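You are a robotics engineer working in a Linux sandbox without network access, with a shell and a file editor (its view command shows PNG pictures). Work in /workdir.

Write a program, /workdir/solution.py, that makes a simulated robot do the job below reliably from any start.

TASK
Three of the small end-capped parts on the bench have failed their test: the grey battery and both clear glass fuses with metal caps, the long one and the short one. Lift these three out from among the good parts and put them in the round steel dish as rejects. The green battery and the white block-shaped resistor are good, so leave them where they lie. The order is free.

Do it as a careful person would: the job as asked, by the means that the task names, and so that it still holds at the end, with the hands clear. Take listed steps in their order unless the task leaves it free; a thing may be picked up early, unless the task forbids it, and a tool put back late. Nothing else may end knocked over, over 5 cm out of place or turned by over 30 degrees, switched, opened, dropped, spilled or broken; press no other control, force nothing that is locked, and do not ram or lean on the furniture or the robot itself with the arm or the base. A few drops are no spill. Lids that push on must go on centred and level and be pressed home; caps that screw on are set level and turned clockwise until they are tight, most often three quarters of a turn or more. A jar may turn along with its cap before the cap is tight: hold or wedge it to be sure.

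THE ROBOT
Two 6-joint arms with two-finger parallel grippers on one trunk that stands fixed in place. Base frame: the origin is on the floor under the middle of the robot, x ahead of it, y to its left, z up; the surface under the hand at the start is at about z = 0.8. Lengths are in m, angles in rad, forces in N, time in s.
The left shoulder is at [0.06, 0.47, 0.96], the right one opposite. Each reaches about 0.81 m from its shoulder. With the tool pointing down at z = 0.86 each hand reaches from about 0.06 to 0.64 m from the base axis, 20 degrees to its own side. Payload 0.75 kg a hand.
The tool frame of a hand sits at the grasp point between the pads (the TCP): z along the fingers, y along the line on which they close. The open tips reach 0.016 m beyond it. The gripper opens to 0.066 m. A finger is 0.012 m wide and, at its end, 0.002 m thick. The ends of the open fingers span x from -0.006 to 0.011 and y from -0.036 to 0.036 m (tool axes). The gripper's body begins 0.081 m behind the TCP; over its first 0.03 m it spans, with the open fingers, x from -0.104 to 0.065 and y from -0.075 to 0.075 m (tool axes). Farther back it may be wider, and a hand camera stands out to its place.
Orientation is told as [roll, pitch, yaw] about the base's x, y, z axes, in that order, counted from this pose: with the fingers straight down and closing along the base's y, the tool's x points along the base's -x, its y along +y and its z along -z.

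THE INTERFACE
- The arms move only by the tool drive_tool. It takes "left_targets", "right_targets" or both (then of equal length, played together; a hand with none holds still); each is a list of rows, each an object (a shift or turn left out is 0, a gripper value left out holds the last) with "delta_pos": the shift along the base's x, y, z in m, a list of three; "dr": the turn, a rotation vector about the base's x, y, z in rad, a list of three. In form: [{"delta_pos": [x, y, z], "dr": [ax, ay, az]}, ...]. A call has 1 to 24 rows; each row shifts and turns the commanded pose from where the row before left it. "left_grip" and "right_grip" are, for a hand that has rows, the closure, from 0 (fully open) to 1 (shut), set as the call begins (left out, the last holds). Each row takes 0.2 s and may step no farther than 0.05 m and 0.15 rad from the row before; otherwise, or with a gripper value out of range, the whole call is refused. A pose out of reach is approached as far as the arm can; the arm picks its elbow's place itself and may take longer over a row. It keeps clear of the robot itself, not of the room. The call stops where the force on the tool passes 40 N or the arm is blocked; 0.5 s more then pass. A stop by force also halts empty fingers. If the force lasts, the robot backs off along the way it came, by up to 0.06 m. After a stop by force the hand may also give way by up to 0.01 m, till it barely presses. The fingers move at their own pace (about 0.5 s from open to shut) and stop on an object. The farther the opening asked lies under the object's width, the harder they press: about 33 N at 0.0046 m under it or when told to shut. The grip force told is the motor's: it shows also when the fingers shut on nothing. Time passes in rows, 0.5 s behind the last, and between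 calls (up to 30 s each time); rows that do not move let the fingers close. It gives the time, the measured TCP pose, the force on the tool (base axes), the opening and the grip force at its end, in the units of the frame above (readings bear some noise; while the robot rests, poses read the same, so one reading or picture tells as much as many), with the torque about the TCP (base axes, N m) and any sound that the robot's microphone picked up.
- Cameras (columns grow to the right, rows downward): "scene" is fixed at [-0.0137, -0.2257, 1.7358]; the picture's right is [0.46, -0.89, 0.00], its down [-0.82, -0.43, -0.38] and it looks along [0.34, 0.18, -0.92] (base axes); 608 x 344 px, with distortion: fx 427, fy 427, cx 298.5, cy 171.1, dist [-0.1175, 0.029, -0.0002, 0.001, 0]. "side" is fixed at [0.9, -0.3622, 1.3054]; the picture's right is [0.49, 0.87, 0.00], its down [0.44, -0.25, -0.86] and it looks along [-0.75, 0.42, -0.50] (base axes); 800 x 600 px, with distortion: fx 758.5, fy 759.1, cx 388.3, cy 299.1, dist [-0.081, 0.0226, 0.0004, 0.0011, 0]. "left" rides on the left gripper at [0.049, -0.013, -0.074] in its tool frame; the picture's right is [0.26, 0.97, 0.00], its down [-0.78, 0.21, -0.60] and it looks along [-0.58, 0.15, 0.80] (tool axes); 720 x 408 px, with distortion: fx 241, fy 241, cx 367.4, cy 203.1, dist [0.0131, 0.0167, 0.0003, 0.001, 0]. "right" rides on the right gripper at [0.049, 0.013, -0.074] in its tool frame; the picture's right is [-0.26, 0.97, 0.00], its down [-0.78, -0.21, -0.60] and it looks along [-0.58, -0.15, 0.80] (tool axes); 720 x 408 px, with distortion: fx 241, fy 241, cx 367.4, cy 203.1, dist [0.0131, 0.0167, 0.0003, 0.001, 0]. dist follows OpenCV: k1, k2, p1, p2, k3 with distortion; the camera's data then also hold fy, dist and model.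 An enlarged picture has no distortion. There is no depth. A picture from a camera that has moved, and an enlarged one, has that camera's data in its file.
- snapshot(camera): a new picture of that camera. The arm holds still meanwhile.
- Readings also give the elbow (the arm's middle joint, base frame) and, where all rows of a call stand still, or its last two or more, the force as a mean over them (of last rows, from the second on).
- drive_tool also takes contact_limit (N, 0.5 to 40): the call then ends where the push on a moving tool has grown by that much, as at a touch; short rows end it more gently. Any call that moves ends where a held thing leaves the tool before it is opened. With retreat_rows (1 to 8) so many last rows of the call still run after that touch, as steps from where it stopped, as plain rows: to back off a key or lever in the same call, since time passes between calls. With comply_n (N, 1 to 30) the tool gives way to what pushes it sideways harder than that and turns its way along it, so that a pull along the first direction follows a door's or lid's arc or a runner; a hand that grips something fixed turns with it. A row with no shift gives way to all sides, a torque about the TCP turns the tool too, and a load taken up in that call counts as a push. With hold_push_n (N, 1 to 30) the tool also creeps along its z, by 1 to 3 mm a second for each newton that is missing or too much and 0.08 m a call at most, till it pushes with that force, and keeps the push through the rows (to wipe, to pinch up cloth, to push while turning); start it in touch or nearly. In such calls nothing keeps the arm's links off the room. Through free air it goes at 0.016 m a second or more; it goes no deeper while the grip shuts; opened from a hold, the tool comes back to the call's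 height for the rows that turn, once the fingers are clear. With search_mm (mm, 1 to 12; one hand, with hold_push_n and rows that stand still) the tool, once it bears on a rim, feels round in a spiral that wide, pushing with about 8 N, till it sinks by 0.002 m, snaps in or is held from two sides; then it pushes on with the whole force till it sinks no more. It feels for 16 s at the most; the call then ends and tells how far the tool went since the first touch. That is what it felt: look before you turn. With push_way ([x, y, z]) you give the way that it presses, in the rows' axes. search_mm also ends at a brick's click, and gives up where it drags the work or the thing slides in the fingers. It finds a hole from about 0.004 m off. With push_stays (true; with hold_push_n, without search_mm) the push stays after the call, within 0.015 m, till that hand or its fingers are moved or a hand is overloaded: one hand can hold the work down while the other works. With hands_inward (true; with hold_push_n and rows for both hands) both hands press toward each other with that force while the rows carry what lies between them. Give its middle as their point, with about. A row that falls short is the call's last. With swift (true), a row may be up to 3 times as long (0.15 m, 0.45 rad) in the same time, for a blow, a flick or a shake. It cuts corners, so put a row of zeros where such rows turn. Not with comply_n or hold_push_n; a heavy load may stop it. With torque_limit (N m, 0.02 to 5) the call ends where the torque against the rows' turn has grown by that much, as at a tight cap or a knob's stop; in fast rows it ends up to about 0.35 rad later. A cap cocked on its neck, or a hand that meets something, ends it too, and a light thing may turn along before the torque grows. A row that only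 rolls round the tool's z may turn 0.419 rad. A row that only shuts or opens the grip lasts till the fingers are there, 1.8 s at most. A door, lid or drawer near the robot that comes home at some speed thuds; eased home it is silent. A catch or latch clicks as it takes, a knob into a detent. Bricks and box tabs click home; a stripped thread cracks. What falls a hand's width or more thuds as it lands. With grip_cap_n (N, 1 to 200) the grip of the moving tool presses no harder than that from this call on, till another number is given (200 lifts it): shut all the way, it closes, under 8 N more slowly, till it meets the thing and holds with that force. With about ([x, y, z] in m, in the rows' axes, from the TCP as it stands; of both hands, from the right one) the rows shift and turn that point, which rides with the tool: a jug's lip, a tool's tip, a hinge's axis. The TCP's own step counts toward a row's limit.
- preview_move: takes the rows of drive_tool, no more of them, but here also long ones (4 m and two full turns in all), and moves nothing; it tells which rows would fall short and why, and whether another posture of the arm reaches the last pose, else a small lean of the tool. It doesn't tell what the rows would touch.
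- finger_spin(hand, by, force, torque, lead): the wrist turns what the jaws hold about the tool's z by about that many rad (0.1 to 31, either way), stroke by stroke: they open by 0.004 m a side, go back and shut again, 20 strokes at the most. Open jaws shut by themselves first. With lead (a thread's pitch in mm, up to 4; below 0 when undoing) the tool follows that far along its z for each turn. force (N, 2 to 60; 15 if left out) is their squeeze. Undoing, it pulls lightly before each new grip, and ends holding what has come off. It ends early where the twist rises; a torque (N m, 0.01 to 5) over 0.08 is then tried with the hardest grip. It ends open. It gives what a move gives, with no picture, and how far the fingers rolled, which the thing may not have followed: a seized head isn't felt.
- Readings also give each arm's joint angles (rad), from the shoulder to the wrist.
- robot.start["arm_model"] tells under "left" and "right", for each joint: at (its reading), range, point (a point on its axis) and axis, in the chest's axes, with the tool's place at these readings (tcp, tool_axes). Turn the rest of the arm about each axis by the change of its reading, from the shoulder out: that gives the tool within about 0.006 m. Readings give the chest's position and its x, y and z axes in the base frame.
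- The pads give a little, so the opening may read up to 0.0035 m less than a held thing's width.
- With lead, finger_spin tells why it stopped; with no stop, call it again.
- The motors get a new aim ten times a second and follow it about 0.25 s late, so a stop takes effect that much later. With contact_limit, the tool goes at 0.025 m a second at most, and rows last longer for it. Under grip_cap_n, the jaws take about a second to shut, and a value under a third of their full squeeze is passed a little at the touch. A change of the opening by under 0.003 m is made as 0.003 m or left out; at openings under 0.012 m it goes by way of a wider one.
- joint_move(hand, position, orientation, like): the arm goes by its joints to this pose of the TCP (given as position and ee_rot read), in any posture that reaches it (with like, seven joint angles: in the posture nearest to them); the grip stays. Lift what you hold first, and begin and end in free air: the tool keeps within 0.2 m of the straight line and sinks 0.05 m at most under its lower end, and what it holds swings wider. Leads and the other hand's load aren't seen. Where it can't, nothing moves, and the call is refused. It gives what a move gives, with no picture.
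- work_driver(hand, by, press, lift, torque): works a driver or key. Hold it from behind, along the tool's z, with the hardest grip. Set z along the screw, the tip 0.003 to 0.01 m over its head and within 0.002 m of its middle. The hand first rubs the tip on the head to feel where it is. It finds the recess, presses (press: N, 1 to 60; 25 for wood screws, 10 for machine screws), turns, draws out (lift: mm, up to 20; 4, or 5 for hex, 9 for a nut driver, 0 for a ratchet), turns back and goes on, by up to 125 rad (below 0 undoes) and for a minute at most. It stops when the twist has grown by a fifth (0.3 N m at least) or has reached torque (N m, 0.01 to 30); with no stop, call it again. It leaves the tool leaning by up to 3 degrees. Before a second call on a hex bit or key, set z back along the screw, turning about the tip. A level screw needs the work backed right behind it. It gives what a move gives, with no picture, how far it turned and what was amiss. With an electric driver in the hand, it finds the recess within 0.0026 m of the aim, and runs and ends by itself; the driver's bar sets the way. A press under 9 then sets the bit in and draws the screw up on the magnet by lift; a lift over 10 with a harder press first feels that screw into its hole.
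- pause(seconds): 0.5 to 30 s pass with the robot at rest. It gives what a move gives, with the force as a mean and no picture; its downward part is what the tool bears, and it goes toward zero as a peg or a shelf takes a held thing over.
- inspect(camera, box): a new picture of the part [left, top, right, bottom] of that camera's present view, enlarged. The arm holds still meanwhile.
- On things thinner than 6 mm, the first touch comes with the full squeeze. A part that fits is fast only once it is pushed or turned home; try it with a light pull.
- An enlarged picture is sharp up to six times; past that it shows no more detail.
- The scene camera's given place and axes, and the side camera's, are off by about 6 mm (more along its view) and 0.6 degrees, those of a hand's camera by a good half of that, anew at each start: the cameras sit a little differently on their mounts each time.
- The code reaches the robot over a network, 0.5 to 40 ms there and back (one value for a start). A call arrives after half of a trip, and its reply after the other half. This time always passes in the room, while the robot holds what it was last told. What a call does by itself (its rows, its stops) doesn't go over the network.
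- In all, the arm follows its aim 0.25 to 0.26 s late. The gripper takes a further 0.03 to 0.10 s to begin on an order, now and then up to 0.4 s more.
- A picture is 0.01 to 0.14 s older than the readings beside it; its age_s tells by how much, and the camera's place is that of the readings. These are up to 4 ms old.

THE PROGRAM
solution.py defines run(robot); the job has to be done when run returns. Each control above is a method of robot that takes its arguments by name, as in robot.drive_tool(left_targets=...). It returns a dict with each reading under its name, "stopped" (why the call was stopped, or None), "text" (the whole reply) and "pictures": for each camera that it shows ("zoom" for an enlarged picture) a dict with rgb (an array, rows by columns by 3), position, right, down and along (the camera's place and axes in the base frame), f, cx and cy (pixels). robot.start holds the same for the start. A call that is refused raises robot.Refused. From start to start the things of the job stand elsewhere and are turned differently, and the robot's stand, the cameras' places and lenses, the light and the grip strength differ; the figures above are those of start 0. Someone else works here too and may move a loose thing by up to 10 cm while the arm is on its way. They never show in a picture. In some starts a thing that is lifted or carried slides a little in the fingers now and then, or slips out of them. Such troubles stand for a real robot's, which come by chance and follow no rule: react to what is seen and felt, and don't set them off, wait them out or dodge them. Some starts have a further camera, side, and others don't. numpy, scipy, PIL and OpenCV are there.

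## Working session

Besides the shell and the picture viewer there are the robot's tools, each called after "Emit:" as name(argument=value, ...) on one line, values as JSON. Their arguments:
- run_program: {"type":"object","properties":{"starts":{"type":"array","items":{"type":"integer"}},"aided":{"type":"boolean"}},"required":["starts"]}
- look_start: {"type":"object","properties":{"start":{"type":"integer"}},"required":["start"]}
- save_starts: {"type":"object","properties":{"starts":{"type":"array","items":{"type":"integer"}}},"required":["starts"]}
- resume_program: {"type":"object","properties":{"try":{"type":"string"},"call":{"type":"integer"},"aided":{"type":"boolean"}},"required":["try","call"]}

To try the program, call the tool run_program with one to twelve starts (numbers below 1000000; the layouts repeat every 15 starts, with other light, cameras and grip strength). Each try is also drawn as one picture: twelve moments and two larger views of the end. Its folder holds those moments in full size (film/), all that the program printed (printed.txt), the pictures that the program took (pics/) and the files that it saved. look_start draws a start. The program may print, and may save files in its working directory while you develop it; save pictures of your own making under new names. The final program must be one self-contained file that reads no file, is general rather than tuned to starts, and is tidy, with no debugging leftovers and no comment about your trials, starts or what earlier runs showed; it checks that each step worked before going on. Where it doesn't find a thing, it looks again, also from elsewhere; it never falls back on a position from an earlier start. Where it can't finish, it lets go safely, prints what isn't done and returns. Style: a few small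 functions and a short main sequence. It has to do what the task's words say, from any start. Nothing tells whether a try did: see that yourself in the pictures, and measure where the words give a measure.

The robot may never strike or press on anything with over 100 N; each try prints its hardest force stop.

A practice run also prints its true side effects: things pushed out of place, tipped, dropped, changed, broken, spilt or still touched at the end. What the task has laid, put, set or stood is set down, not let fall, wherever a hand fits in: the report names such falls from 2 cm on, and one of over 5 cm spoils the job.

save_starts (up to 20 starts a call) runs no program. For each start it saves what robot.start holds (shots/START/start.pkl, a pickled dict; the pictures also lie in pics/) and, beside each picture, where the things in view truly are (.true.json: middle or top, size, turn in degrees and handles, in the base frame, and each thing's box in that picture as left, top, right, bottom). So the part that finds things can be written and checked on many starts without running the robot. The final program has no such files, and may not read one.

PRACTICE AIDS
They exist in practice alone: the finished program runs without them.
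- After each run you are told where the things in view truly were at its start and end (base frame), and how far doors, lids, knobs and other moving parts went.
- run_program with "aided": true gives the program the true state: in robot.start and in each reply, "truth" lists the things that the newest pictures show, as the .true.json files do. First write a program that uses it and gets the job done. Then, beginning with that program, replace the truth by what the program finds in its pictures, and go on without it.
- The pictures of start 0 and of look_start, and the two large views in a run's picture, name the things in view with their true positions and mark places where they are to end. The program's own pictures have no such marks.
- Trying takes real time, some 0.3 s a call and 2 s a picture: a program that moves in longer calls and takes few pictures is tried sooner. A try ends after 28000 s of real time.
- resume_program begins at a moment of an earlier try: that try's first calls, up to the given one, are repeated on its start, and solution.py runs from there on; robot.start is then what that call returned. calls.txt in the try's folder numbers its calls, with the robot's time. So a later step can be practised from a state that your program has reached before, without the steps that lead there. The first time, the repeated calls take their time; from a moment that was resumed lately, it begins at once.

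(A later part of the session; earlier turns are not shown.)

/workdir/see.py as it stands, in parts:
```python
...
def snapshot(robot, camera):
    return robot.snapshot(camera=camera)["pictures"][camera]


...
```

View /workdir/runs/029_start167/film.png

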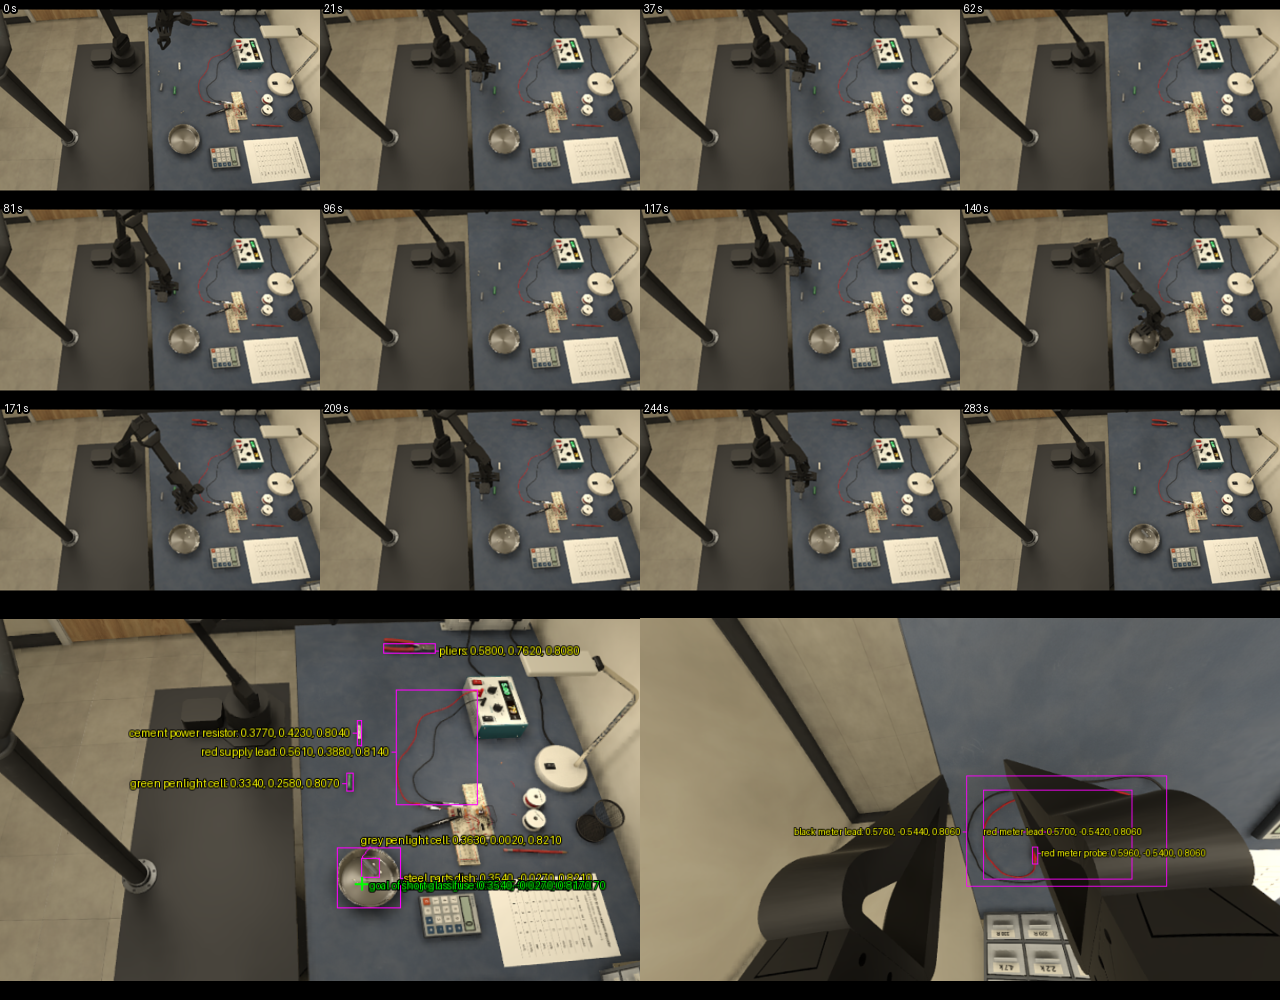

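View /workdir/runs/029_start161/film.png

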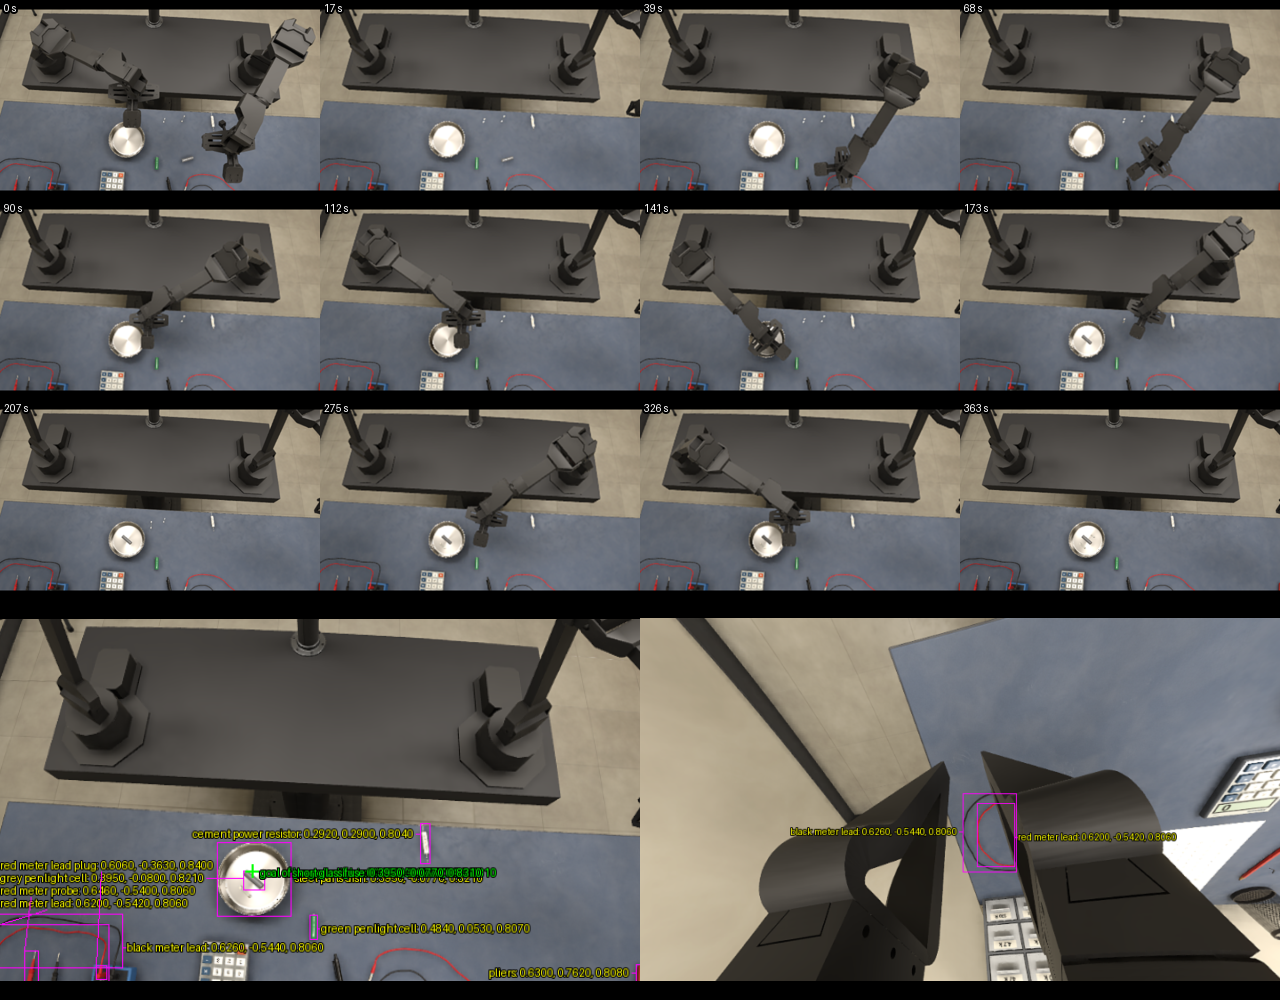

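```bash
cd /workdir && ls runs/028_start145/pics | tail -60 | tr '\n' ' '; echo; cat build.sh; ls src; echo; grep -v inspect runs/029_start167/calls.txt | awk '{printf "%s:%s:%s ", $1,$2,substr($4,1,2)}'
```

```text
202_zoom.json 202_zoom.png 203_zoom.json 203_zoom.png 204_zoom.json 204_zoom.png 205_zoom.json 205_zoom.png 206_zoom.json 206_zoom.png 207_zoom.json 207_zoom.png 208_zoom.json 208_zoom.png 209_zoom.json 209_zoom.png 210_zoom.json 210_zoom.png 211_zoom.json 211_zoom.png 212_zoom.json 212_zoom.png 218_right.json 218_right.png 223_right.json 223_right.png 227_right.json 227_right.png 229_right.json 229_right.png 238_right.json 238_right.png 246_right.json 246_right.png 263_scene.json 263_scene.png 264_zoom.json 264_zoom.png 265_zoom.json 265_zoom.png 266_zoom.json 266_zoom.png 267_zoom.json 267_zoom.png 268_zoom.json 268_zoom.png 269_zoom.json 269_zoom.png 270_zoom.json 270_zoom.png 271_zoom.json 271_zoom.png 272_zoom.json 272_zoom.png 273_zoom.json 273_zoom.png 274_zoom.json 274_zoom.png 275_zoom.json 275_zoom.png 
#!/bin/bash
cd /workdir
cat src/[a-d]_*.py > see.py
if [ "$1" = final ]; then cp see.py solution.py; elif [ -n "$1" ]; then cat see.py src/y_$1.py src/z_dev.py > solution.py; else cat see.py src/z_dev.py > solution.py; fi
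python3 -c "import solution"
a_head.py
b_see.py
c_move.py
d_job.py
y_beside.py
y_prof.py
y_scatter.py
z_dev.py

1:2.2:dr 2:3.7:dr 3:5.2:dr 4:5.9:dr 5:6.0:sn 6:7.5:dr 7:8.2:dr 8:8.2:sn 9:8.3:sn 19:12.2:dr 20:15.6:dr 21:17.1:dr 22:17.8:dr 23:17.8:sn 24:19.6:dr 25:20.6:dr 26:21.3:dr 27:21.3:sn 28:22.7:dr 29:23.4:dr 30:23.4:sn 31:24.4:dr 32:24.4:sn 33:25.4:dr 34:26.3:dr 35:27.0:dr 36:27.7:dr 37:28.5:dr 38:29.3:dr 39:30.0:dr 40:30.8:dr 41:31.5:dr 42:31.5:sn 43:32.9:dr 44:33.6:dr 45:35.5:dr 46:37.1:dr 47:37.8:dr 48:41.3:dr 49:41.3:sn 59:45.4:dr 60:48.8:dr 61:50.3:dr 62:51.0:dr 63:51.0:sn 64:52.6:dr 65:53.5:dr 66:54.3:dr 67:54.3:sn 68:55.5:dr 69:56.2:dr 70:56.2:sn 71:57.8:dr 72:58.5:dr 73:62.0:dr 74:62.0:sn 84:66.0:dr 85:69.1:dr 86:70.6:dr 87:71.3:dr 88:72.1:dr 89:72.1:sn 90:73.9:dr 91:74.6:dr 92:75.3:dr 93:75.3:sn 94:76.7:dr 95:77.6:dr 96:77.7:sn 97:78.6:dr 98:78.6:sn 99:79.6:dr 100:80.5:dr 101:81.4:dr 102:82.2:dr 103:83.1:dr 104:83.8:dr 105:84.5:dr 106:85.3:dr 107:86.0:dr 108:86.7:dr 109:86.7:sn 110:88.1:dr 111:88.8:dr 112:91.0:dr 113:92.3:dr 114:93.1:dr 115:96.4:dr 116:96.4:sn 126:100.8:dr 127:104.1:dr 128:105.6:dr 129:105.6:sn 130:107.4:dr 131:108.5:dr 132:109.2:dr 133:109.2:sn 134:110.6:dr 135:111.3:dr 136:111.3:sn 137:112.5:dr 138:112.5:sn 139:113.5:dr 140:114.4:dr 141:115.1:dr 142:115.8:dr 143:116.6:dr 144:117.3:dr 145:118.0:dr 146:118.0:sn 147:120.1:dr 148:120.8:dr 149:122.5:dr 150:125.7:dr 151:127.6:dr 152:127.6:sn 153:128.6:dr 154:129.9:dr 155:130.6:dr 156:131.3:dr 157:132.1:dr 158:132.8:dr 159:133.7:dr 160:134.4:dr 161:135.2:dr 162:135.9:dr 163:136.6:dr 164:137.5:dr 165:138.5:dr 166:140.0:dr 167:140.9:dr 168:142.0:dr 169:145.8:dr 170:145.8:sn 180:150.1:dr 181:153.7:dr 182:155.0:dr 183:155.8:dr 184:155.8:sn 185:157.7:dr 186:158.7:dr 187:159.6:dr 188:159.6:sn 189:161.0:dr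 190:161.9:dr 191:162.6:dr 192:162.6:sn 193:163.6:dr 194:164.3:dr 195:164.3:sn 196:165.3:dr 197:166.0:dr 198:166.7:dr 199:167.4:dr 200:168.2:dr 201:168.9:dr 202:169.6:dr 203:170.3:dr 204:171.1:dr 205:171.1:sn 206:172.9:dr 207:173.7:dr 208:175.4:dr 209:176.3:dr 210:179.2:dr 211:180.0:dr 212:180.0:sn 213:181.0:dr 214:182.1:dr 215:183.0:dr 216:183.7:dr 217:184.5:dr 218:185.2:dr 219:185.9:dr 220:186.6:dr 221:187.3:dr 222:188.1:dr 223:188.8:dr 224:189.5:dr 225:190.4:dr 226:192.0:dr 227:192.9:dr 228:194.0:dr 229:198.0:dr 230:198.1:sn 240:202.1:dr 241:205.2:dr 242:206.8:dr 243:207.5:dr 244:207.5:sn 245:209.1:dr 246:209.8:dr 247:210.6:dr 248:210.6:sn 249:212.0:dr 250:212.9:dr 251:213.0:sn 252:214.1:dr 253:214.1:sn 254:215.1:dr 255:216.2:dr 256:216.9:dr 257:217.7:dr 258:218.4:dr 259:219.2:dr 260:219.9:dr 261:220.7:dr 262:221.4:dr 263:221.4:sn 264:223.0:dr 265:223.7:dr 266:225.9:dr 267:227.2:dr 268:227.9:dr 269:231.2:dr 270:231.2:sn 280:235.7:dr 281:238.8:dr 282:240.3:dr 283:241.1:dr 284:241.1:sn 285:242.7:dr 286:243.4:dr 287:244.1:dr 288:244.1:sn 289:245.5:dr 290:246.2:dr 291:246.2:sn 292:247.4:dr 293:247.4:sn 294:248.2:dr 295:248.9:dr 296:248.9:sn 297:249.9:dr 298:250.8:dr 299:251.7:dr 300:252.7:dr 301:253.4:dr 302:254.1:dr 303:254.9:dr 304:255.6:dr 305:256.4:dr 306:256.4:sn 307:257.8:dr 308:258.5:dr 309:260.2:dr 310:260.9:dr 311:262.9:dr 312:264.6:dr 313:264.6:sn 314:265.4:dr 315:266.7:dr 316:267.4:dr 317:268.1:dr 318:268.9:dr 319:269.6:dr 320:270.3:dr 321:271.0:dr 322:271.8:dr 323:272.5:dr 324:273.2:dr 325:273.9:dr 326:274.6:dr 327:275.6:dr 328:277.1:dr 329:278.0:dr 330:279.1:dr 331:282.9:dr 332:282.9:sn 
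```

```bash
cd /workdir && cat src/z_dev.py; cat mont.py; ls runs/029_start167/pics | grep left.png | tr '\n' ' '; echo; grep -l "left the tool" runs/*/printed.txt | while read f; do echo "$f $(grep -c 'left the tool' $f)"; done
```

```text
# ---- development logging (not part of the final program)
import pickle as _pk, functools as _ft
_DATA=dict(pics=[],ev=[]); _STACK=[]; _LINES=[]; _T=[0]; _TR={}
def _log(*a): _LINES.append('%6.1f '%_T[0]+' '.join(str(x) for x in a))
class _Spy:
    def __init__(s,r): s._r=r; s.start=r.start; s.Refused=r.Refused; s.n=0
    def __getattr__(s,name):
        f=getattr(s._r,name)
        def g(**k):
            r=f(**k); s.n+=1
            for t in r.get('truth',[]):
                if any(w in t['name'] for w in ['cell','fuse','dish','resistor']):
                    o=_TR.get(t['name'])
                    if o is None or np.linalg.norm(np.subtract(o['centre'],t['centre']))>0.0025 or 'dish' in t['name'] and abs(o['tilt']-t['tilt'])>1: _log('      TRUTH',t['name'],t['centre'],t['yaw'],t.get('tilt')); _TR[t['name']]=t
            if 'time_s' in r: _T[0]=r['time_s']
            if name=='drive_tool':
                h='left' if 'left_targets' in k else 'right'; rows=k[h+'_targets']
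                _log(' #%d'%s.n,'/'.join(_STACK[-2:]),h[0],'d',np.round(np.sum([x['delta_pos'] for x in rows],0)*1e3,1).tolist(),r[h+'_position'],r[h+'_ee_rot'],'F',r[h+'_wrist_force'],'q',r[h+'_joint angles'],'op',r[h+'_opening'],r[h+'_gripper_force'],r['stopped'] or '',' '.join(l for l in r['text'].split('\n') if 'sound' in l or 'heard' in l))
            if name=='joint_move':
                h=k['hand']; _log(' #%d JOINT'%s.n,k,'->',r[h+'_position'],r[h+'_ee_rot'],r[h+'_joint angles'],r[h+'_wrist_force'],r['stopped'],repr(r['text'][:200]))
            for c,p in r.get('pictures',{}).items():
                q=dict(p); q['png']=cv2.imencode('.png',q.pop('rgb'))[1]
                _DATA['pics'].append(dict(n=s.n,t=_T[0],tag='/'.join(_STACK),cam=k.get('camera'),zoom=c=='zoom',pic=q,truth=dict(_TR)))
            return r
        return g
def _fmt(x):
    if isinstance(x,Sight): return 'xy %s yaw %.0f score %.2f'%(np.round(x.xy,4).tolist(),np.degrees(x.yaw),x.score)
    if isinstance(x,np.ndarray) and x.size<5: return np.round(x,4).tolist()
    return x if isinstance(x,(bool,np.bool_,str,float,type(None))) else type(x).__name__
def _wrap(f,show):
    @_ft.wraps(f)
    def g(*a,**k):
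        _STACK.append(f.__name__)
        try:
            r=f(*a,**k)
            if show:
                part=[x.name for x in a if isinstance(x,Part)]
                _log('*','/'.join(_STACK[-2:]),*part,_fmt(r),*(['tip',_fmt(a[0].tip)] if a and isinstance(a[0],Arm) else []))
                _DATA['ev'].append(dict(f=f.__name__,stack=list(_STACK),part=part,npic=len(_DATA['pics']),t=_T[0],res=tuple(r) if isinstance(r,Sight) else _fmt(r),area=[a[0].xy[0,0],a[0].xy[-1,-1]] if isinstance(a[0],TopView) else None,tip=a[0].tip if isinstance(a[0],Arm) else None))
            return r
        except Mishap as e:
            if not getattr(e,'seen',0): _log('! MISHAP',e); e.seen=1
            raise
        finally: _STACK.pop()
    return g
for _n,_f in list(globals().items()):
    if type(_f).__name__=='function' and not _n.startswith('_') and _f.__module__==run.__module__ and _n not in ('run','project','grid','around','ramp','hollows','sampler','camera_axes','colour_layers','snapshot','enlarged','match_part','clearance','detail','dish_floor','disc','battery_fit','fuse_fit','least','whole_bench','most','mean','heading','direction'):
        globals()[_n]=_wrap(_f,_n.startswith(('find_','spot','relay','sight','move_part','something','search')))
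for _n in ('touch_down','lift_slightly','ease_off','park','rise_to','find_own_fingertips','open_to'): setattr(Arm,_n,_wrap(getattr(Arm,_n),_n=='touch_down'))
_run=run
def run(robot):
    try: _run(_Spy(robot))
    finally:
        import resource; _log('peak MB',resource.getrusage(0).ru_maxrss//1000); open('log.txt','w').write('\n'.join(_LINES)+'\n'); _pk.dump(_DATA,open('data.pkl','wb'))
import sys,cv2,numpy as np
def mont(files,out,cols=2,w=720,h=408):
    ims=[]
    for f in files:
        im=cv2.imread(f) if isinstance(f,str) else f
        s=min(w/im.shape[1],h/im.shape[0]); im=cv2.resize(im,None,fx=s,fy=s,interpolation=cv2.INTER_AREA if s<1 else cv2.INTER_CUBIC)
        c=np.zeros((h,w,3),np.uint8); c[:im.shape[0],:im.shape[1]]=im[:h,:w]
        if isinstance(f,str): cv2.putText(c,'/'.join(f.split('/')[-3:]).replace('pics/',''),(4,14),0,0.45,(0,255,255),1)
        ims.append(c)
    while len(ims)%cols: ims.append(np.zeros((h,w,3),np.uint8))
    cv2.imwrite(out,np.vstack([np.hstack(ims[i:i+cols]) for i in range(0,len(ims),cols)]))
if __name__=='__main__':
    mont(sys.argv[4:],sys.argv[1],int(sys.argv[2]),int(sys.argv[3]),int(int(sys.argv[3])*408/720))
000_left.png 006_left.png 025_left.png 030_left.png 033_left.png 035_left.png 047_left.png 070_left.png 075_left.png 078_left.png 099_left.png 104_left.png 107_left.png 109_left.png 122_left.png 145_left.png 149_left.png 153_left.png 155_left.png 164_left.png 171_left.png 206_left.png 210_left.png 215_left.png 218_left.png 229_left.png 236_left.png 270_left.png 275_left.png 278_left.png 280_left.png 291_left.png 312_left.png 317_left.png 320_left.png 322_left.png 325_left.png 335_left.png 343_left.png 
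runs/004_start5/printed.txt 3
runs/007_start10/printed.txt 1
runs/008_start27/printed.txt 1
runs/008_start29/printed.txt 2
runs/009_start30/printed.txt 1
runs/010_start121/printed.txt 1
runs/015_start533/printed.txt 2
runs/022_start11/printed.txt 2
runs/022_start5/printed.txt 1
runs/025_start4/printed.txt 1
runs/026_start13/printed.txt 1
runs/026_start5/printed.txt 2
runs/029_start161/printed.txt 1
runs/029_start167/printed.txt 3
```

```bash
cd /workdir && p=runs/029_start167/pics && python3 mont.py v/slip167.png 2 720 $p/047_left.png $p/122_left.png $p/291_left.png $p/335_left.png && for r in 004_start5 007_start10 008_start27 008_start29 009_start30 015_start533 022_start11 025_start4 026_start5; do echo "== $r"; [ -f runs/$r/log.txt ] && grep -B2 "left the tool" runs/$r/log.txt | grep -v MISHAP | grep "#" | sed -E "s/q \[[^]]*\]//" | cut -c1-230 | head -8; done
```

```text
== 004_start5
 143.3  #163 pick_up/rise_to l d [0.0, 0.0, 59.6] [0.3651, 0.1373, 0.8496] [0.037, 0.004, 0.525] F [0.2, 0.5, -9.1] op 0.0133 16.6  
 145.2  #164 pick_up/rise_to l d [4.4, -4.7, 26.4] [0.3704, 0.131, 0.8778] [-0.01, -0.005, 0.52] F [-2.0, 2.3, -1.4] op 0.0 25.8 stopped in row 3 (left hand): the held thing left the tool; the commanded pose is now the measured on
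 181.7  #207 pick_up/rise_to l d [0.0, 0.0, 59.5] [0.3664, 0.1397, 0.8455] [0.051, 0.005, 0.627] F [-0.7, 0.1, -9.5] op 0.0133 16.1  
 183.7  #208 pick_up/rise_to l d [5.2, -5.0, 30.5] [0.3731, 0.1327, 0.8751] [0.005, 0.0, 0.625] F [-2.6, 3.6, -1.8] op 0.0007 0.1 stopped in row 4 (left hand): the held thing left the tool; the commanded pose is now the measured o
 223.9  #253 move_part/carry_to l d [-6.2, -124.9, 0.6] [0.3721, 0.0517, 0.8949] [-0.031, 0.002, 0.265] F [-5.1, 7.9, -1.0] op 0.0 26.1 stopped in row 5 (left hand): the held thing left the tool; the commanded pose is now the meas
== 007_start10
  46.1  #54 move_part/pick_up r d [0.0, 0.0, 0.0] [0.3318, -0.0153, 0.8163] [-0.009, 0.007, 0.417] F [0.4, 0.5, 0.9] op 0.0132 16.3  
  48.5  #55 pick_up/rise_to r d [0.0, 0.0, 61.7] [0.3302, -0.0176, 0.8618] [-0.024, 0.033, 0.417] F [-2.4, -1.0, -0.7] op 0.0007 0.1 stopped in row 6 (right hand): the held thing left the tool; the commanded pose is now the measur
== 008_start27
  43.7  #50 move_part/pick_up l d [0.0, 0.0, 0.0] [0.3335, 0.2041, 0.8171] [0.006, 0.003, 0.525] F [4.0, -4.4, 1.7] op 0.013 16.1  
  46.0  #51 pick_up/rise_to l d [0.0, 0.0, 60.9] [0.3292, 0.2082, 0.8645] [0.044, 0.012, 0.524] F [-0.4, 1.2, 1.7] op 0.0003 0.1 stopped in row 6 (left hand): the held thing left the tool; the commanded pose is now the measured on
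== 008_start29
  64.0  #79 pick_up/rise_to l d [2.0, -0.7, 6.1] [0.3046, 0.3555, 0.8775] [0.018, 0.016, 0.52] F [2.0, -0.1, -9.0] op 0.0131 15.9  
  66.0  #80 carry_over_dish/carry_to l d [22.6, -262.5, 0.9] [0.3146, 0.2727, 0.8861] [-0.014, -0.005, 0.035] F [4.5, -4.1, 1.4] op 0.0006 0.1 stopped in row 5 (left hand): the held thing left the tool; the commanded pose is now t
  99.5  #123 pick_up/open_to l d [0.0, 0.0, 0.0] [0.3142, 0.2974, 0.8163] [0.01, 0.016, 0.206] F [0.0, 1.1, 2.0] op 0.0131 15.6  
 100.4  #124 move_part/pick_up l d [0.0, 0.0, 0.0] [0.3143, 0.2974, 0.8163] [0.01, 0.014, 0.206] F [0.5, 0.0, 1.3] op 0.0131 15.9  
 106.5  #125 pick_up/rise_to l d [0.0, 0.0, 61.6] [0.3122, 0.2987, 0.8727] [0.023, 0.032, 0.204] F [6.3, -4.5, 2.0] op 0.0 25.9 stopped in row 6 (left hand): the held thing left the tool; the commanded pose is now the measured one
== 009_start30
 211.3  #234 set_down/touch_down l d [0.9, -0.9, -3.0] [0.2653, 0.0011, 0.8252] [0.004, 0.002, -0.003] F [-6.4, 16.9, 4.2] op 0.0044 24.1  
 212.5  #235 set_down/touch_down l d [0.5, -0.5, -3.0] [0.265, 0.001, 0.8218] [0.009, 0.003, -0.003] F [-5.5, 15.2, -1.0] op 0.0 12.5 stopped in row 1 (left hand): the held thing left the tool; the commanded pose is now the measur
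== 015_start533
  40.2  #49 move_part/pick_up r d [0.0, 0.0, 0.0] [0.3402, -0.0213, 0.8193] [-0.003, 0.01, 1.459] F [-6.6, -8.8, 1.9]  op 0.0129 15.7  
  42.6  #50 pick_up/rise_to r d [0.0, 0.0, 58.7] [0.3389, -0.0248, 0.8568] [0.009, 0.046, 1.457] F [7.5, 12.5, 1.6]  op 0.0004 0.0 stopped in row 5 (right hand): the held thing left the tool; the commanded pose is now the measured
  44.0  #51 park/rise_to r d [0.0, 0.0, 51.0] [0.3377, -0.0269, 0.8573] [0.014, 0.055, 1.459] F [7.7, 12.0, 2.3]  op 0.0004 0.1 stopped in row 1 (right hand): the held thing left the tool; the commanded pose is now the measured on
== 022_start11
  39.0  #48 pick_up/rise_to l d [1.9, -2.4, 15.5] [0.459, 0.1727, 0.8794] [-0.016, 0.007, -1.26] F [-0.6, 0.1, -8.8]  op 0.0132 14.9  
  41.9  #49 set_down/carry_to l d [-68.6, -72.7, -3.4] [0.3983, 0.1047, 0.889] [0.051, -0.019, -0.091] F [1.5, -2.8, 1.0]  op 0.0 1.7 stopped in row 10 (left hand): the held thing left the tool; the commanded pose is now the measu
 122.6  #149 pick_up/grip r d [0.0, 0.0, 0.0] [0.3089, 0.0229, 0.814] [0.0, 0.0, 0.0] F [-2.0, -2.6, -0.4]  op 0.0132 15.3  
 125.2  #150 pick_up/rise_to r d [0.0, 0.0, 64.0] [0.3074, 0.0202, 0.8618] [-0.033, 0.018, -0.002] F [-2.2, -5.1, -0.9]  op 0.0 2.1 stopped in row 6 (right hand): the held thing left the tool; the commanded pose is now the measure
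== 025_start4
  35.4  #50 pick_up/grip l d [0.0, 0.0, 0.0] [0.4476, 0.2618, 0.8181] [0.004, 0.009, -0.103] F [-2.7, 1.4, 3.3]  op 0.013 17.4  
  37.6  #51 pick_up/rise_to l d [0.0, 0.0, 59.9] [0.4443, 0.2634, 0.8616] [0.018, 0.042, -0.103] F [3.6, -1.7, 0.3]  op 0.0 10.0 stopped in row 5 (left hand): the held thing left the tool; the commanded pose is now the measured on
== 026_start5
 251.0  #305 pick_up/grip r d [0.0, 0.0, 0.0] [0.3606, -0.02, 0.8143] [-0.005, 0.007, -0.002] F [-7.9, -10.6, 2.7]  op 0.0133 16.0  
 253.3  #306 pick_up/rise_to r d [-0.0, 0.0, 63.7] [0.3596, -0.023, 0.8552] [-0.038, 0.026, 0.0] F [0.4, 0.2, 1.0]  op 0.0 25.7 stopped in row 6 (right hand): the held thing left the tool; the commanded pose is now the measured on
 354.6  #425 set_down/touch_down r d [-0.0, -0.3, -3.0] [0.3952, -0.1927, 0.8344] [-0.002, 0.002, 0.69] F [1.6, 2.3, 6.6]  op 0.0048 17.9  
 356.0  #426 set_down/touch_down r d [0.3, 0.0, -3.0] [0.397, -0.1923, 0.8348] [0.003, -0.01, 0.688] F [-4.0, -3.9, -1.3]  op 0.0 26.0 stopped in row 1 (right hand): the held thing left the tool; the commanded pose is now the meas
```

View /workdir/v/slip167.png

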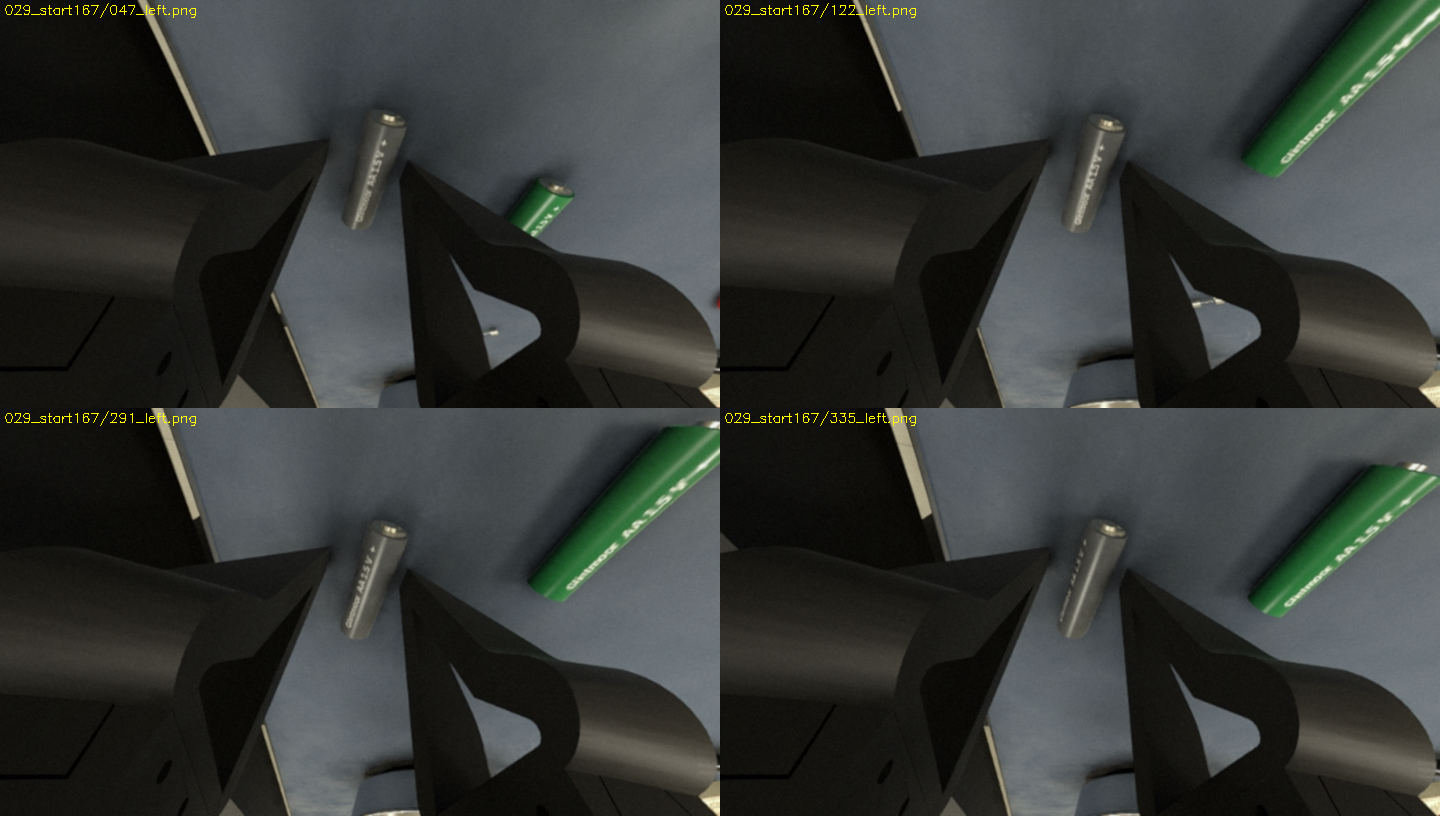

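```bash
cd /workdir && cat > solution.py <<'E'
import numpy as np
def show(tag, r):
    print(tag, r["left_position"], r["left_opening"], r["left_gripper_force"], r["left_wrist_force"], r["stopped"],
          [(t["centre"], t.get("tilt")) for t in r.get("truth", []) if "grey" in t["name"]])
def run(robot):
    z = {"delta_pos": [0, 0, 0]}
    show("start", robot.start)
    show("shut", robot.drive_tool(left_targets=[z], left_grip=1.0, grip_cap_n=200))
    show("wait", robot.drive_tool(left_targets=[z]))
    show("up", robot.drive_tool(left_targets=[{"delta_pos": [0, 0, 0.0102]}] * 6))
    show("up2", robot.drive_tool(left_targets=[{"delta_pos": [0, 0, 0.005]}] * 2))
    show("side", robot.drive_tool(left_targets=[{"delta_pos": [0.002, -0.02, 0]}] * 6))
E
```

```text
(no output)
```

Emit:
resume_program(try="029_start167", call=42, aided=true)

```text
start 167: the program ran to its end; ended at 38 s after 5 calls; force stops 0; side effects: none; picture: runs/030_start167/film.png
truly, at the start (base frame, m): grey penlight cell middle [0.262, 0.284, 0.807], turned 78.0 degrees; steel parts dish middle [0.353, -0.029, 0.821], turned -75.0 degrees; long glass fuse middle [0.252, 0.381, 0.803], turned 78.0 degrees; short glass fuse middle [0.364, 0.128, 0.803], turned -148.0 degrees; green penlight cell middle [0.334, 0.258, 0.807], turned 83.0 degrees; cement power resistor middle [0.377, 0.423, 0.804], turned -93.0 degrees; red meter lead plug middle [0.556, -0.363, 0.84], turned -90.0 degrees; black meter lead plug middle [0.556, -0.337, 0.84], turned -90.0 degrees; red meter lead middle [0.57, -0.542, 0.806]; black meter lead middle [0.576, -0.544, 0.806]; black meter probe middle [0.596, -0.485, 0.806], turned -90.0 degrees; multimeter selector middle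 [0.61, -0.35, 0.838], turned to 0.0 degrees (shut 0.0, open 120.0); red meter probe middle [0.596, -0.54, 0.806], turned -90.0 degrees; multimeter middle [0.62, -0.35, 0.817], turned -90.0 degrees; calculator plus key middle [0.491, -0.159, 0.816], slid to -0.0 (shut 0.0, open 0.002); calculator minus key middle [0.514, -0.159, 0.816], slid to -0.0 (shut 0.0, open 0.002)
truly, at the end (base frame, m): grey penlight cell middle [0.259, 0.284, 0.807], turned 76.0 degrees; steel parts dish middle [0.353, -0.029, 0.821], turned -75.0 degrees; long glass fuse middle [0.252, 0.381, 0.803], turned 78.0 degrees; short glass fuse middle [0.364, 0.128, 0.803], turned -148.0 degrees; green penlight cell middle [0.334, 0.258, 0.807], turned 83.0 degrees; cement power resistor middle [0.377, 0.423, 0.804], turned -93.0 degrees; red lead alligator clip middle [0.538, 0.173, 0.803], turned -104.0 degrees; red lead clip jaw middle [0.557, 0.162, 0.804], turned to 0.0 degrees (shut 0.0, open 21.0); ballpoint pen middle [0.558, 0.116, 0.811], turned -167.0 degrees; supply wire middle [0.582, 0.158, 0.807], turned -90.0 degrees; black lead alligator clip middle [0.6, 0.176, 0.803], turned -98.0 degrees; calculator clear key middle [0.491, -0.09, 0.816], slid to -0.0 (shut 0.0, open 0.002); large unused loop jumper middle [0.601, 0.087, 0.813], turned -90.0 degrees; ten-way switch block middle [0.62, 0.143, 0.81], turned -90.0 degrees; black lead clip jaw middle [0.62, 0.167, 0.804], turned to 0.0 degrees (shut 0.0, open 21.0); calculator one key middle [0.514, -0.09, 0.816], slid to -0.0 (shut 0.0, open 0.002)
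truly, parts that move: multimeter selector turns from 0 (shut) to 120 (open) degrees: 0 at the start, 0 to 0 on the way, 0 at the end; calculator plus key slides from 0 (shut) to 2 (open) mm: -0 at the start, -0 to -0 on the way, -0 at the end; calculator minus key slides from 0 (shut) to 2 (open) mm: -0 at the start, -0 to -0 on the way, -0 at the end; red lead clip jaw turns from 0 (shut) to 21 (open) degrees: 0 at the start, 0 to 0 on the way, 0 at the end; black lead clip jaw turns from 0 (shut) to 21 (open) degrees: 0 at the start, 0 to 0 on the way, 0 at the end; calculator clear key slides from 0 (shut) to 2 (open) mm: -0 at the start, -0 to -0 on the way, -0 at the end; calculator one key slides from 0 (shut) to 2 (open) mm: -0 at the start, -0 to -0 on the way, -0 at the end
start [0.2639, 0.2909, 0.8154] 0.0319 0.1 [2.0, -1.5, -4.2] None [([0.262, 0.284, 0.807], 0)]
shut [0.2642, 0.2914, 0.8155] 0.013 25.9 [3.1, -1.4, -0.1] None [([0.26, 0.285, 0.807], 3)]
wait [0.2642, 0.2914, 0.8155] 0.013 26.1 [2.6, -2.0, -1.0] None [([0.26, 0.285, 0.807], 3)]
up [0.262, 0.2942, 0.8601] 0.0 20.5 [-0.2, -0.2, 0.8] stopped in row 5 (left hand): the held thing left the tool; the commanded pose is now the measured one [([0.259, 0.284, 0.807], 13)]
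up2 [0.2593, 0.2961, 0.8641] 0.0 20.2 [1.0, -0.3, -10.0] None [([0.259, 0.284, 0.807], 13)]
side [0.2738, 0.177, 0.8693] 0.0 20.6 [-6.1, 9.2, -0.2] None [([0.259, 0.284, 0.807], 13)]
```

```bash
cd /workdir && cat > solution.py <<'E'
import numpy as np
def show(tag, r):
    print(tag, r["right_position"], r["right_ee_rot"], r["right_opening"], r["right_gripper_force"], r["right_wrist_force"], r["right_joint angles"], r.get("stopped"),
          [(t["centre"], t.get("tilt")) for t in r.get("truth", []) if "short" in t["name"]])
def run(robot):
    z = {"delta_pos": [0, 0, 0]}
    show("start", robot.start)
    show("shut", robot.drive_tool(right_targets=[z], right_grip=1.0, grip_cap_n=18))
    show("wait", robot.drive_tool(right_targets=[z]))
    robot.snapshot(camera="right")
E
ls runs/028_start145/pics | grep right.png | tr '\n' ' '
```

```text
000_right.png 011_right.png 031_right.png 037_right.png 041_right.png 044_right.png 054_right.png 062_right.png 099_right.png 105_right.png 109_right.png 113_right.png 124_right.png 133_right.png 170_right.png 176_right.png 180_right.png 183_right.png 194_right.png 218_right.png 223_right.png 227_right.png 229_right.png 238_right.png 246_right.png 
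```

Emit:
resume_program(try="028_start145", call=173, aided=true)

```text
start 145: the program ran to its end; ended at 143 s after 3 calls; force stops 1, the hardest at 40 N; side effects: none; picture: runs/031_start145/film.png
truly, at the start (base frame, m): grey penlight cell middle [0.325, -0.013, 0.807], turned 22.0 degrees; steel parts dish middle [0.275, -0.255, 0.821], turned 86.0 degrees; long glass fuse middle [0.238, -0.008, 0.803], turned 156.0 degrees; short glass fuse middle [0.422, -0.099, 0.803], turned 33.0 degrees; green penlight cell middle [0.448, 0.034, 0.807], turned 3.0 degrees; cement power resistor middle [0.398, 0.176, 0.804], turned 95.0 degrees; calculator clear key middle [0.491, -0.041, 0.816], slid to -0.0 (shut 0.0, open 0.002); calculator zero key middle [0.491, -0.064, 0.816], slid to -0.0 (shut 0.0, open 0.002); calculator one key middle [0.514, -0.041, 0.816], slid to -0.0 (shut 0.0, open 0.002); calculator equals key middle [0.491, -0.087, 0.816], slid to -0.0 (shut 0.0, open 0.002); calculator two key middle [0.514, -0.064, 0.816], slid to -0.0 (shut 0.0, open 0.002); calculator plus key middle [0.491, -0.11, 0.816], slid to -0.0 (shut 0.0, open 0.002); calculator three key middle [0.514, -0.087, 0.816], slid to -0.0 (shut 0.0, open 0.002); calculator four key middle [0.536, -0.041, 0.816], slid to -0.0 (shut 0.0, open 0.002); calculator five key middle [0.536, -0.064, 0.816], slid to -0.0 (shut 0.0, open 0.002); calculator minus key middle [0.514, -0.11, 0.816], slid to -0.0 (shut 0.0, open 0.002)
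truly, at the end (base frame, m): grey penlight cell middle [0.294, -0.278, 0.821], turned 36.0 degrees; steel parts dish middle [0.275, -0.255, 0.821], turned 86.0 degrees; long glass fuse middle [0.26, -0.239, 0.817], turned -135.0 degrees; short glass fuse middle [0.428, -0.108, 0.803], turned 32.0 degrees; green penlight cell middle [0.448, 0.034, 0.807], turned 3.0 degrees; cement power resistor middle [0.398, 0.176, 0.804], turned 95.0 degrees; calculator plus key middle [0.491, -0.11, 0.816], slid to -0.0 (shut 0.0, open 0.002); calculator equals key middle [0.491, -0.087, 0.816], slid to -0.0 (shut 0.0, open 0.002); calculator zero key middle [0.491, -0.064, 0.816], slid to -0.0 (shut 0.0, open 0.002); calculator clear key middle [0.491, -0.041, 0.816], slid to -0.0 (shut 0.0, open 0.002); calculator minus key middle [0.514, -0.11, 0.816], slid to -0.0 (shut 0.0, open 0.002); calculator three key middle [0.514, -0.087, 0.816], slid to -0.0 (shut 0.0, open 0.002); calculator two key middle [0.514, -0.064, 0.816], slid to -0.0 (shut 0.0, open 0.002); calculator one key middle [0.514, -0.041, 0.816], slid to -0.0 (shut 0.0, open 0.002); calculator times key middle [0.536, -0.11, 0.816], slid to -0.0 (shut 0.0, open 0.002); calculator six key middle [0.536, -0.087, 0.816], slid to -0.0 (shut 0.0, open 0.002)
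truly, parts that move: calculator clear key slides from 0 (shut) to 2 (open) mm: -0 at the start, -0 to -0 on the way, -0 at the end; calculator zero key slides from 0 (shut) to 2 (open) mm: -0 at the start, -0 to -0 on the way, -0 at the end; calculator one key slides from 0 (shut) to 2 (open) mm: -0 at the start, -0 to -0 on the way, -0 at the end; calculator equals key slides from 0 (shut) to 2 (open) mm: -0 at the start, -0 to -0 on the way, -0 at the end; calculator two key slides from 0 (shut) to 2 (open) mm: -0 at the start, -0 to -0 on the way, -0 at the end; calculator plus key slides from 0 (shut) to 2 (open) mm: -0 at the start, -0 to -0 on the way, -0 at the end; calculator three key slides from 0 (shut) to 2 (open) mm: -0 at the start, -0 to -0 on the way, -0 at the end; calculator four key slides from 0 (shut) to 2 (open) mm: -0 at the start, -0 to -0 on the way, -0 at the end
start [0.424, -0.0996, 0.8167] [-0.004, 0.014, 0.63] 0.024 0.0 [-12.6, -12.0, 0.3] [0.794, 0.75, 0.0, 1.239, -0.002, 1.166, 0.164] None [([0.422, -0.099, 0.803], 0)]
shut [0.425, -0.0977, 0.821] [0.002, 0.011, 0.628] 0.0 0.2 [-1.9, -0.4, -0.5] [0.794, 0.749, 0.0, 1.227, 0.003, 1.176, 0.164] stopped in row 1 (right hand): the force on the tool passed its limit at 40 N (the readings are from after the stop); the commanded pose is now the measured one [([0.428, -0.108, 0.803], 151)]
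wait [0.425, -0.0977, 0.821] [0.002, 0.011, 0.628] 0.0 0.1 [-1.5, -1.0, 0.8] [0.794, 0.749, 0.0, 1.227, 0.003, 1.176, 0.164] None [([0.428, -0.108, 0.803], 151)]
```

```bash
cd /workdir && ./build.sh final && cmp solution.py final_v3.py && echo restored
```

```text
restored
```

```bash
cd /workdir && ls runs/031_start145/pics | tr '\n' ' '; echo; ls runs/029_start161/pics | grep left.png | head -14 | tr '\n' ' '; echo; grep -v inspect runs/029_start161/calls.txt | head -75 | awk '{printf "%s:%s:%s ", $1,$2,substr($4,1,2)}'; L=($(ls runs/029_start161/pics/*left.png)); python3 mont.py v/chk.png 2 720 runs/028_start145/pics/194_right.png $(ls runs/031_start145/pics/*right.png | tail -1) ${L[6]} ${L[7]}; cmp solution.py final_v3.py && cmp solution.py runs/029_start167/solution.py && echo && echo "final file = tried file"
```

```text
196_right.json 196_right.png 199_right.json 199_right.png 
000_left.png 006_left.png 030_left.png 034_left.png 039_left.png 042_left.png 055_left.png 085_left.png 089_left.png 094_left.png 097_left.png 110_left.png 223_left.png 227_left.png 
1:2.6:dr 2:6.1:dr 3:8.2:dr 4:8.9:dr 5:8.9:sn 6:10.9:dr 7:11.6:dr 8:11.6:sn 9:11.7:sn 22:16.8:dr 23:20.4:dr 24:21.7:dr 25:22.4:dr 26:22.4:sn 27:24.4:dr 28:25.3:dr 29:26.3:dr 30:26.4:sn 31:28.4:dr 32:29.1:dr 33:29.8:dr 34:29.8:sn 35:31.0:dr 36:31.8:dr 37:31.8:sn 38:32.6:dr 39:33.5:dr 40:34.4:dr 41:35.1:dr 42:35.8:dr 43:36.6:dr 44:37.3:dr 45:38.0:dr 46:38.7:dr 47:39.4:dr 48:39.5:sn 49:41.4:dr 50:42.1:dr 51:43.9:dr 52:44.8:dr 53:47.2:dr 54:48.3:dr 55:49.3:dr 56:52.4:dr 57:52.4:sn 70:57.7:dr 71:61.0:dr 72:62.4:dr 73:63.1:dr 74:63.1:sn 75:65.1:dr 76:66.0:dr 77:66.9:dr 78:66.9:sn 79:68.1:dr 80:69.0:dr 81:69.8:dr 82:69.8:sn 83:70.7:dr 84:71.5:dr 85:71.5:sn 86:72.4:dr 87:73.1:dr 88:74.1:dr 89:74.8:dr 90:75.5:dr 91:76.2:dr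 92:76.9:dr 93:77.7:dr 94:78.4:dr 95:79.1:dr 96:79.1:sn 97:81.1:dr 98:81.8:dr 99:83.5:dr 
final file = tried file
```

View /workdir/v/chk.png

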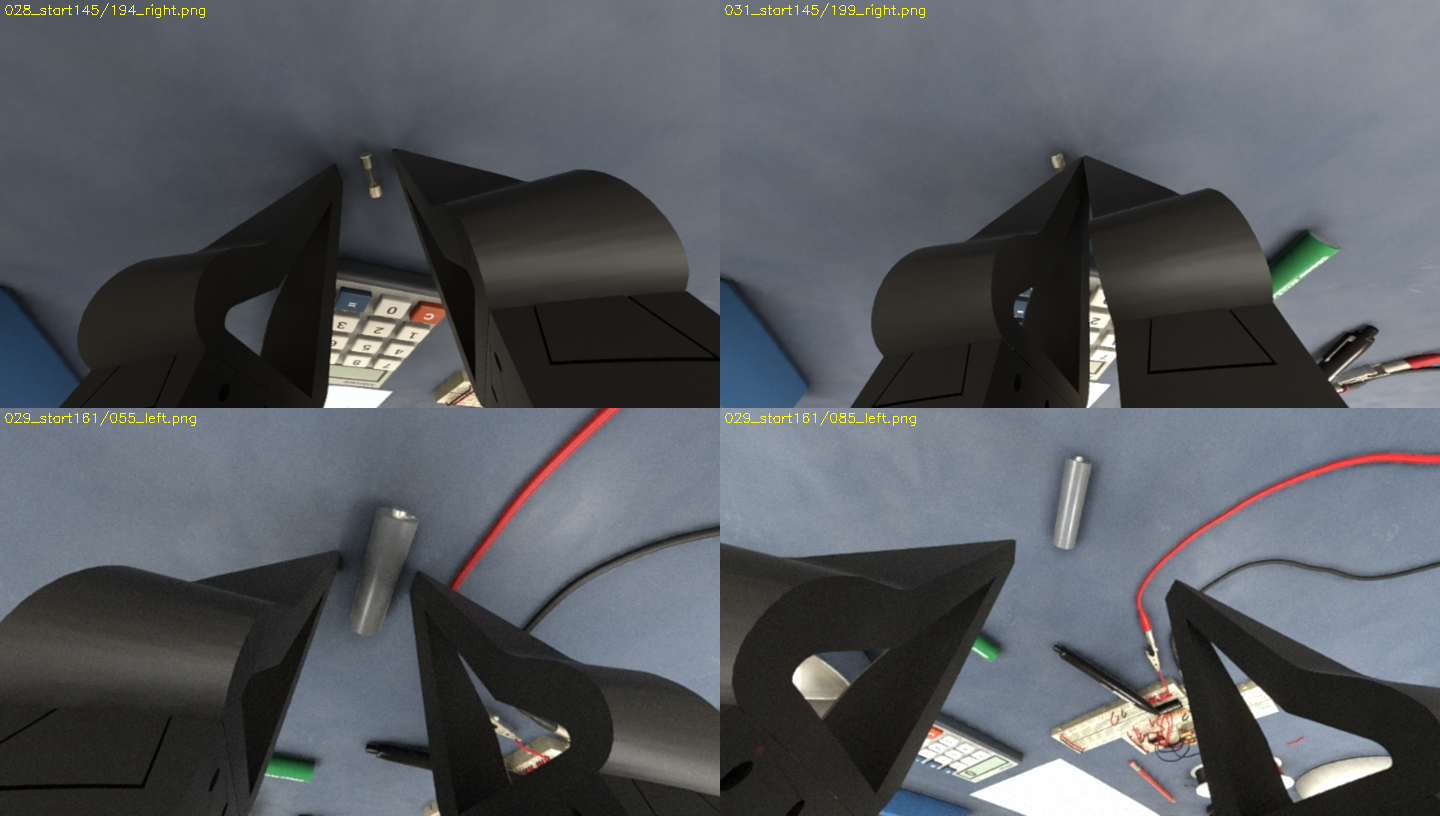

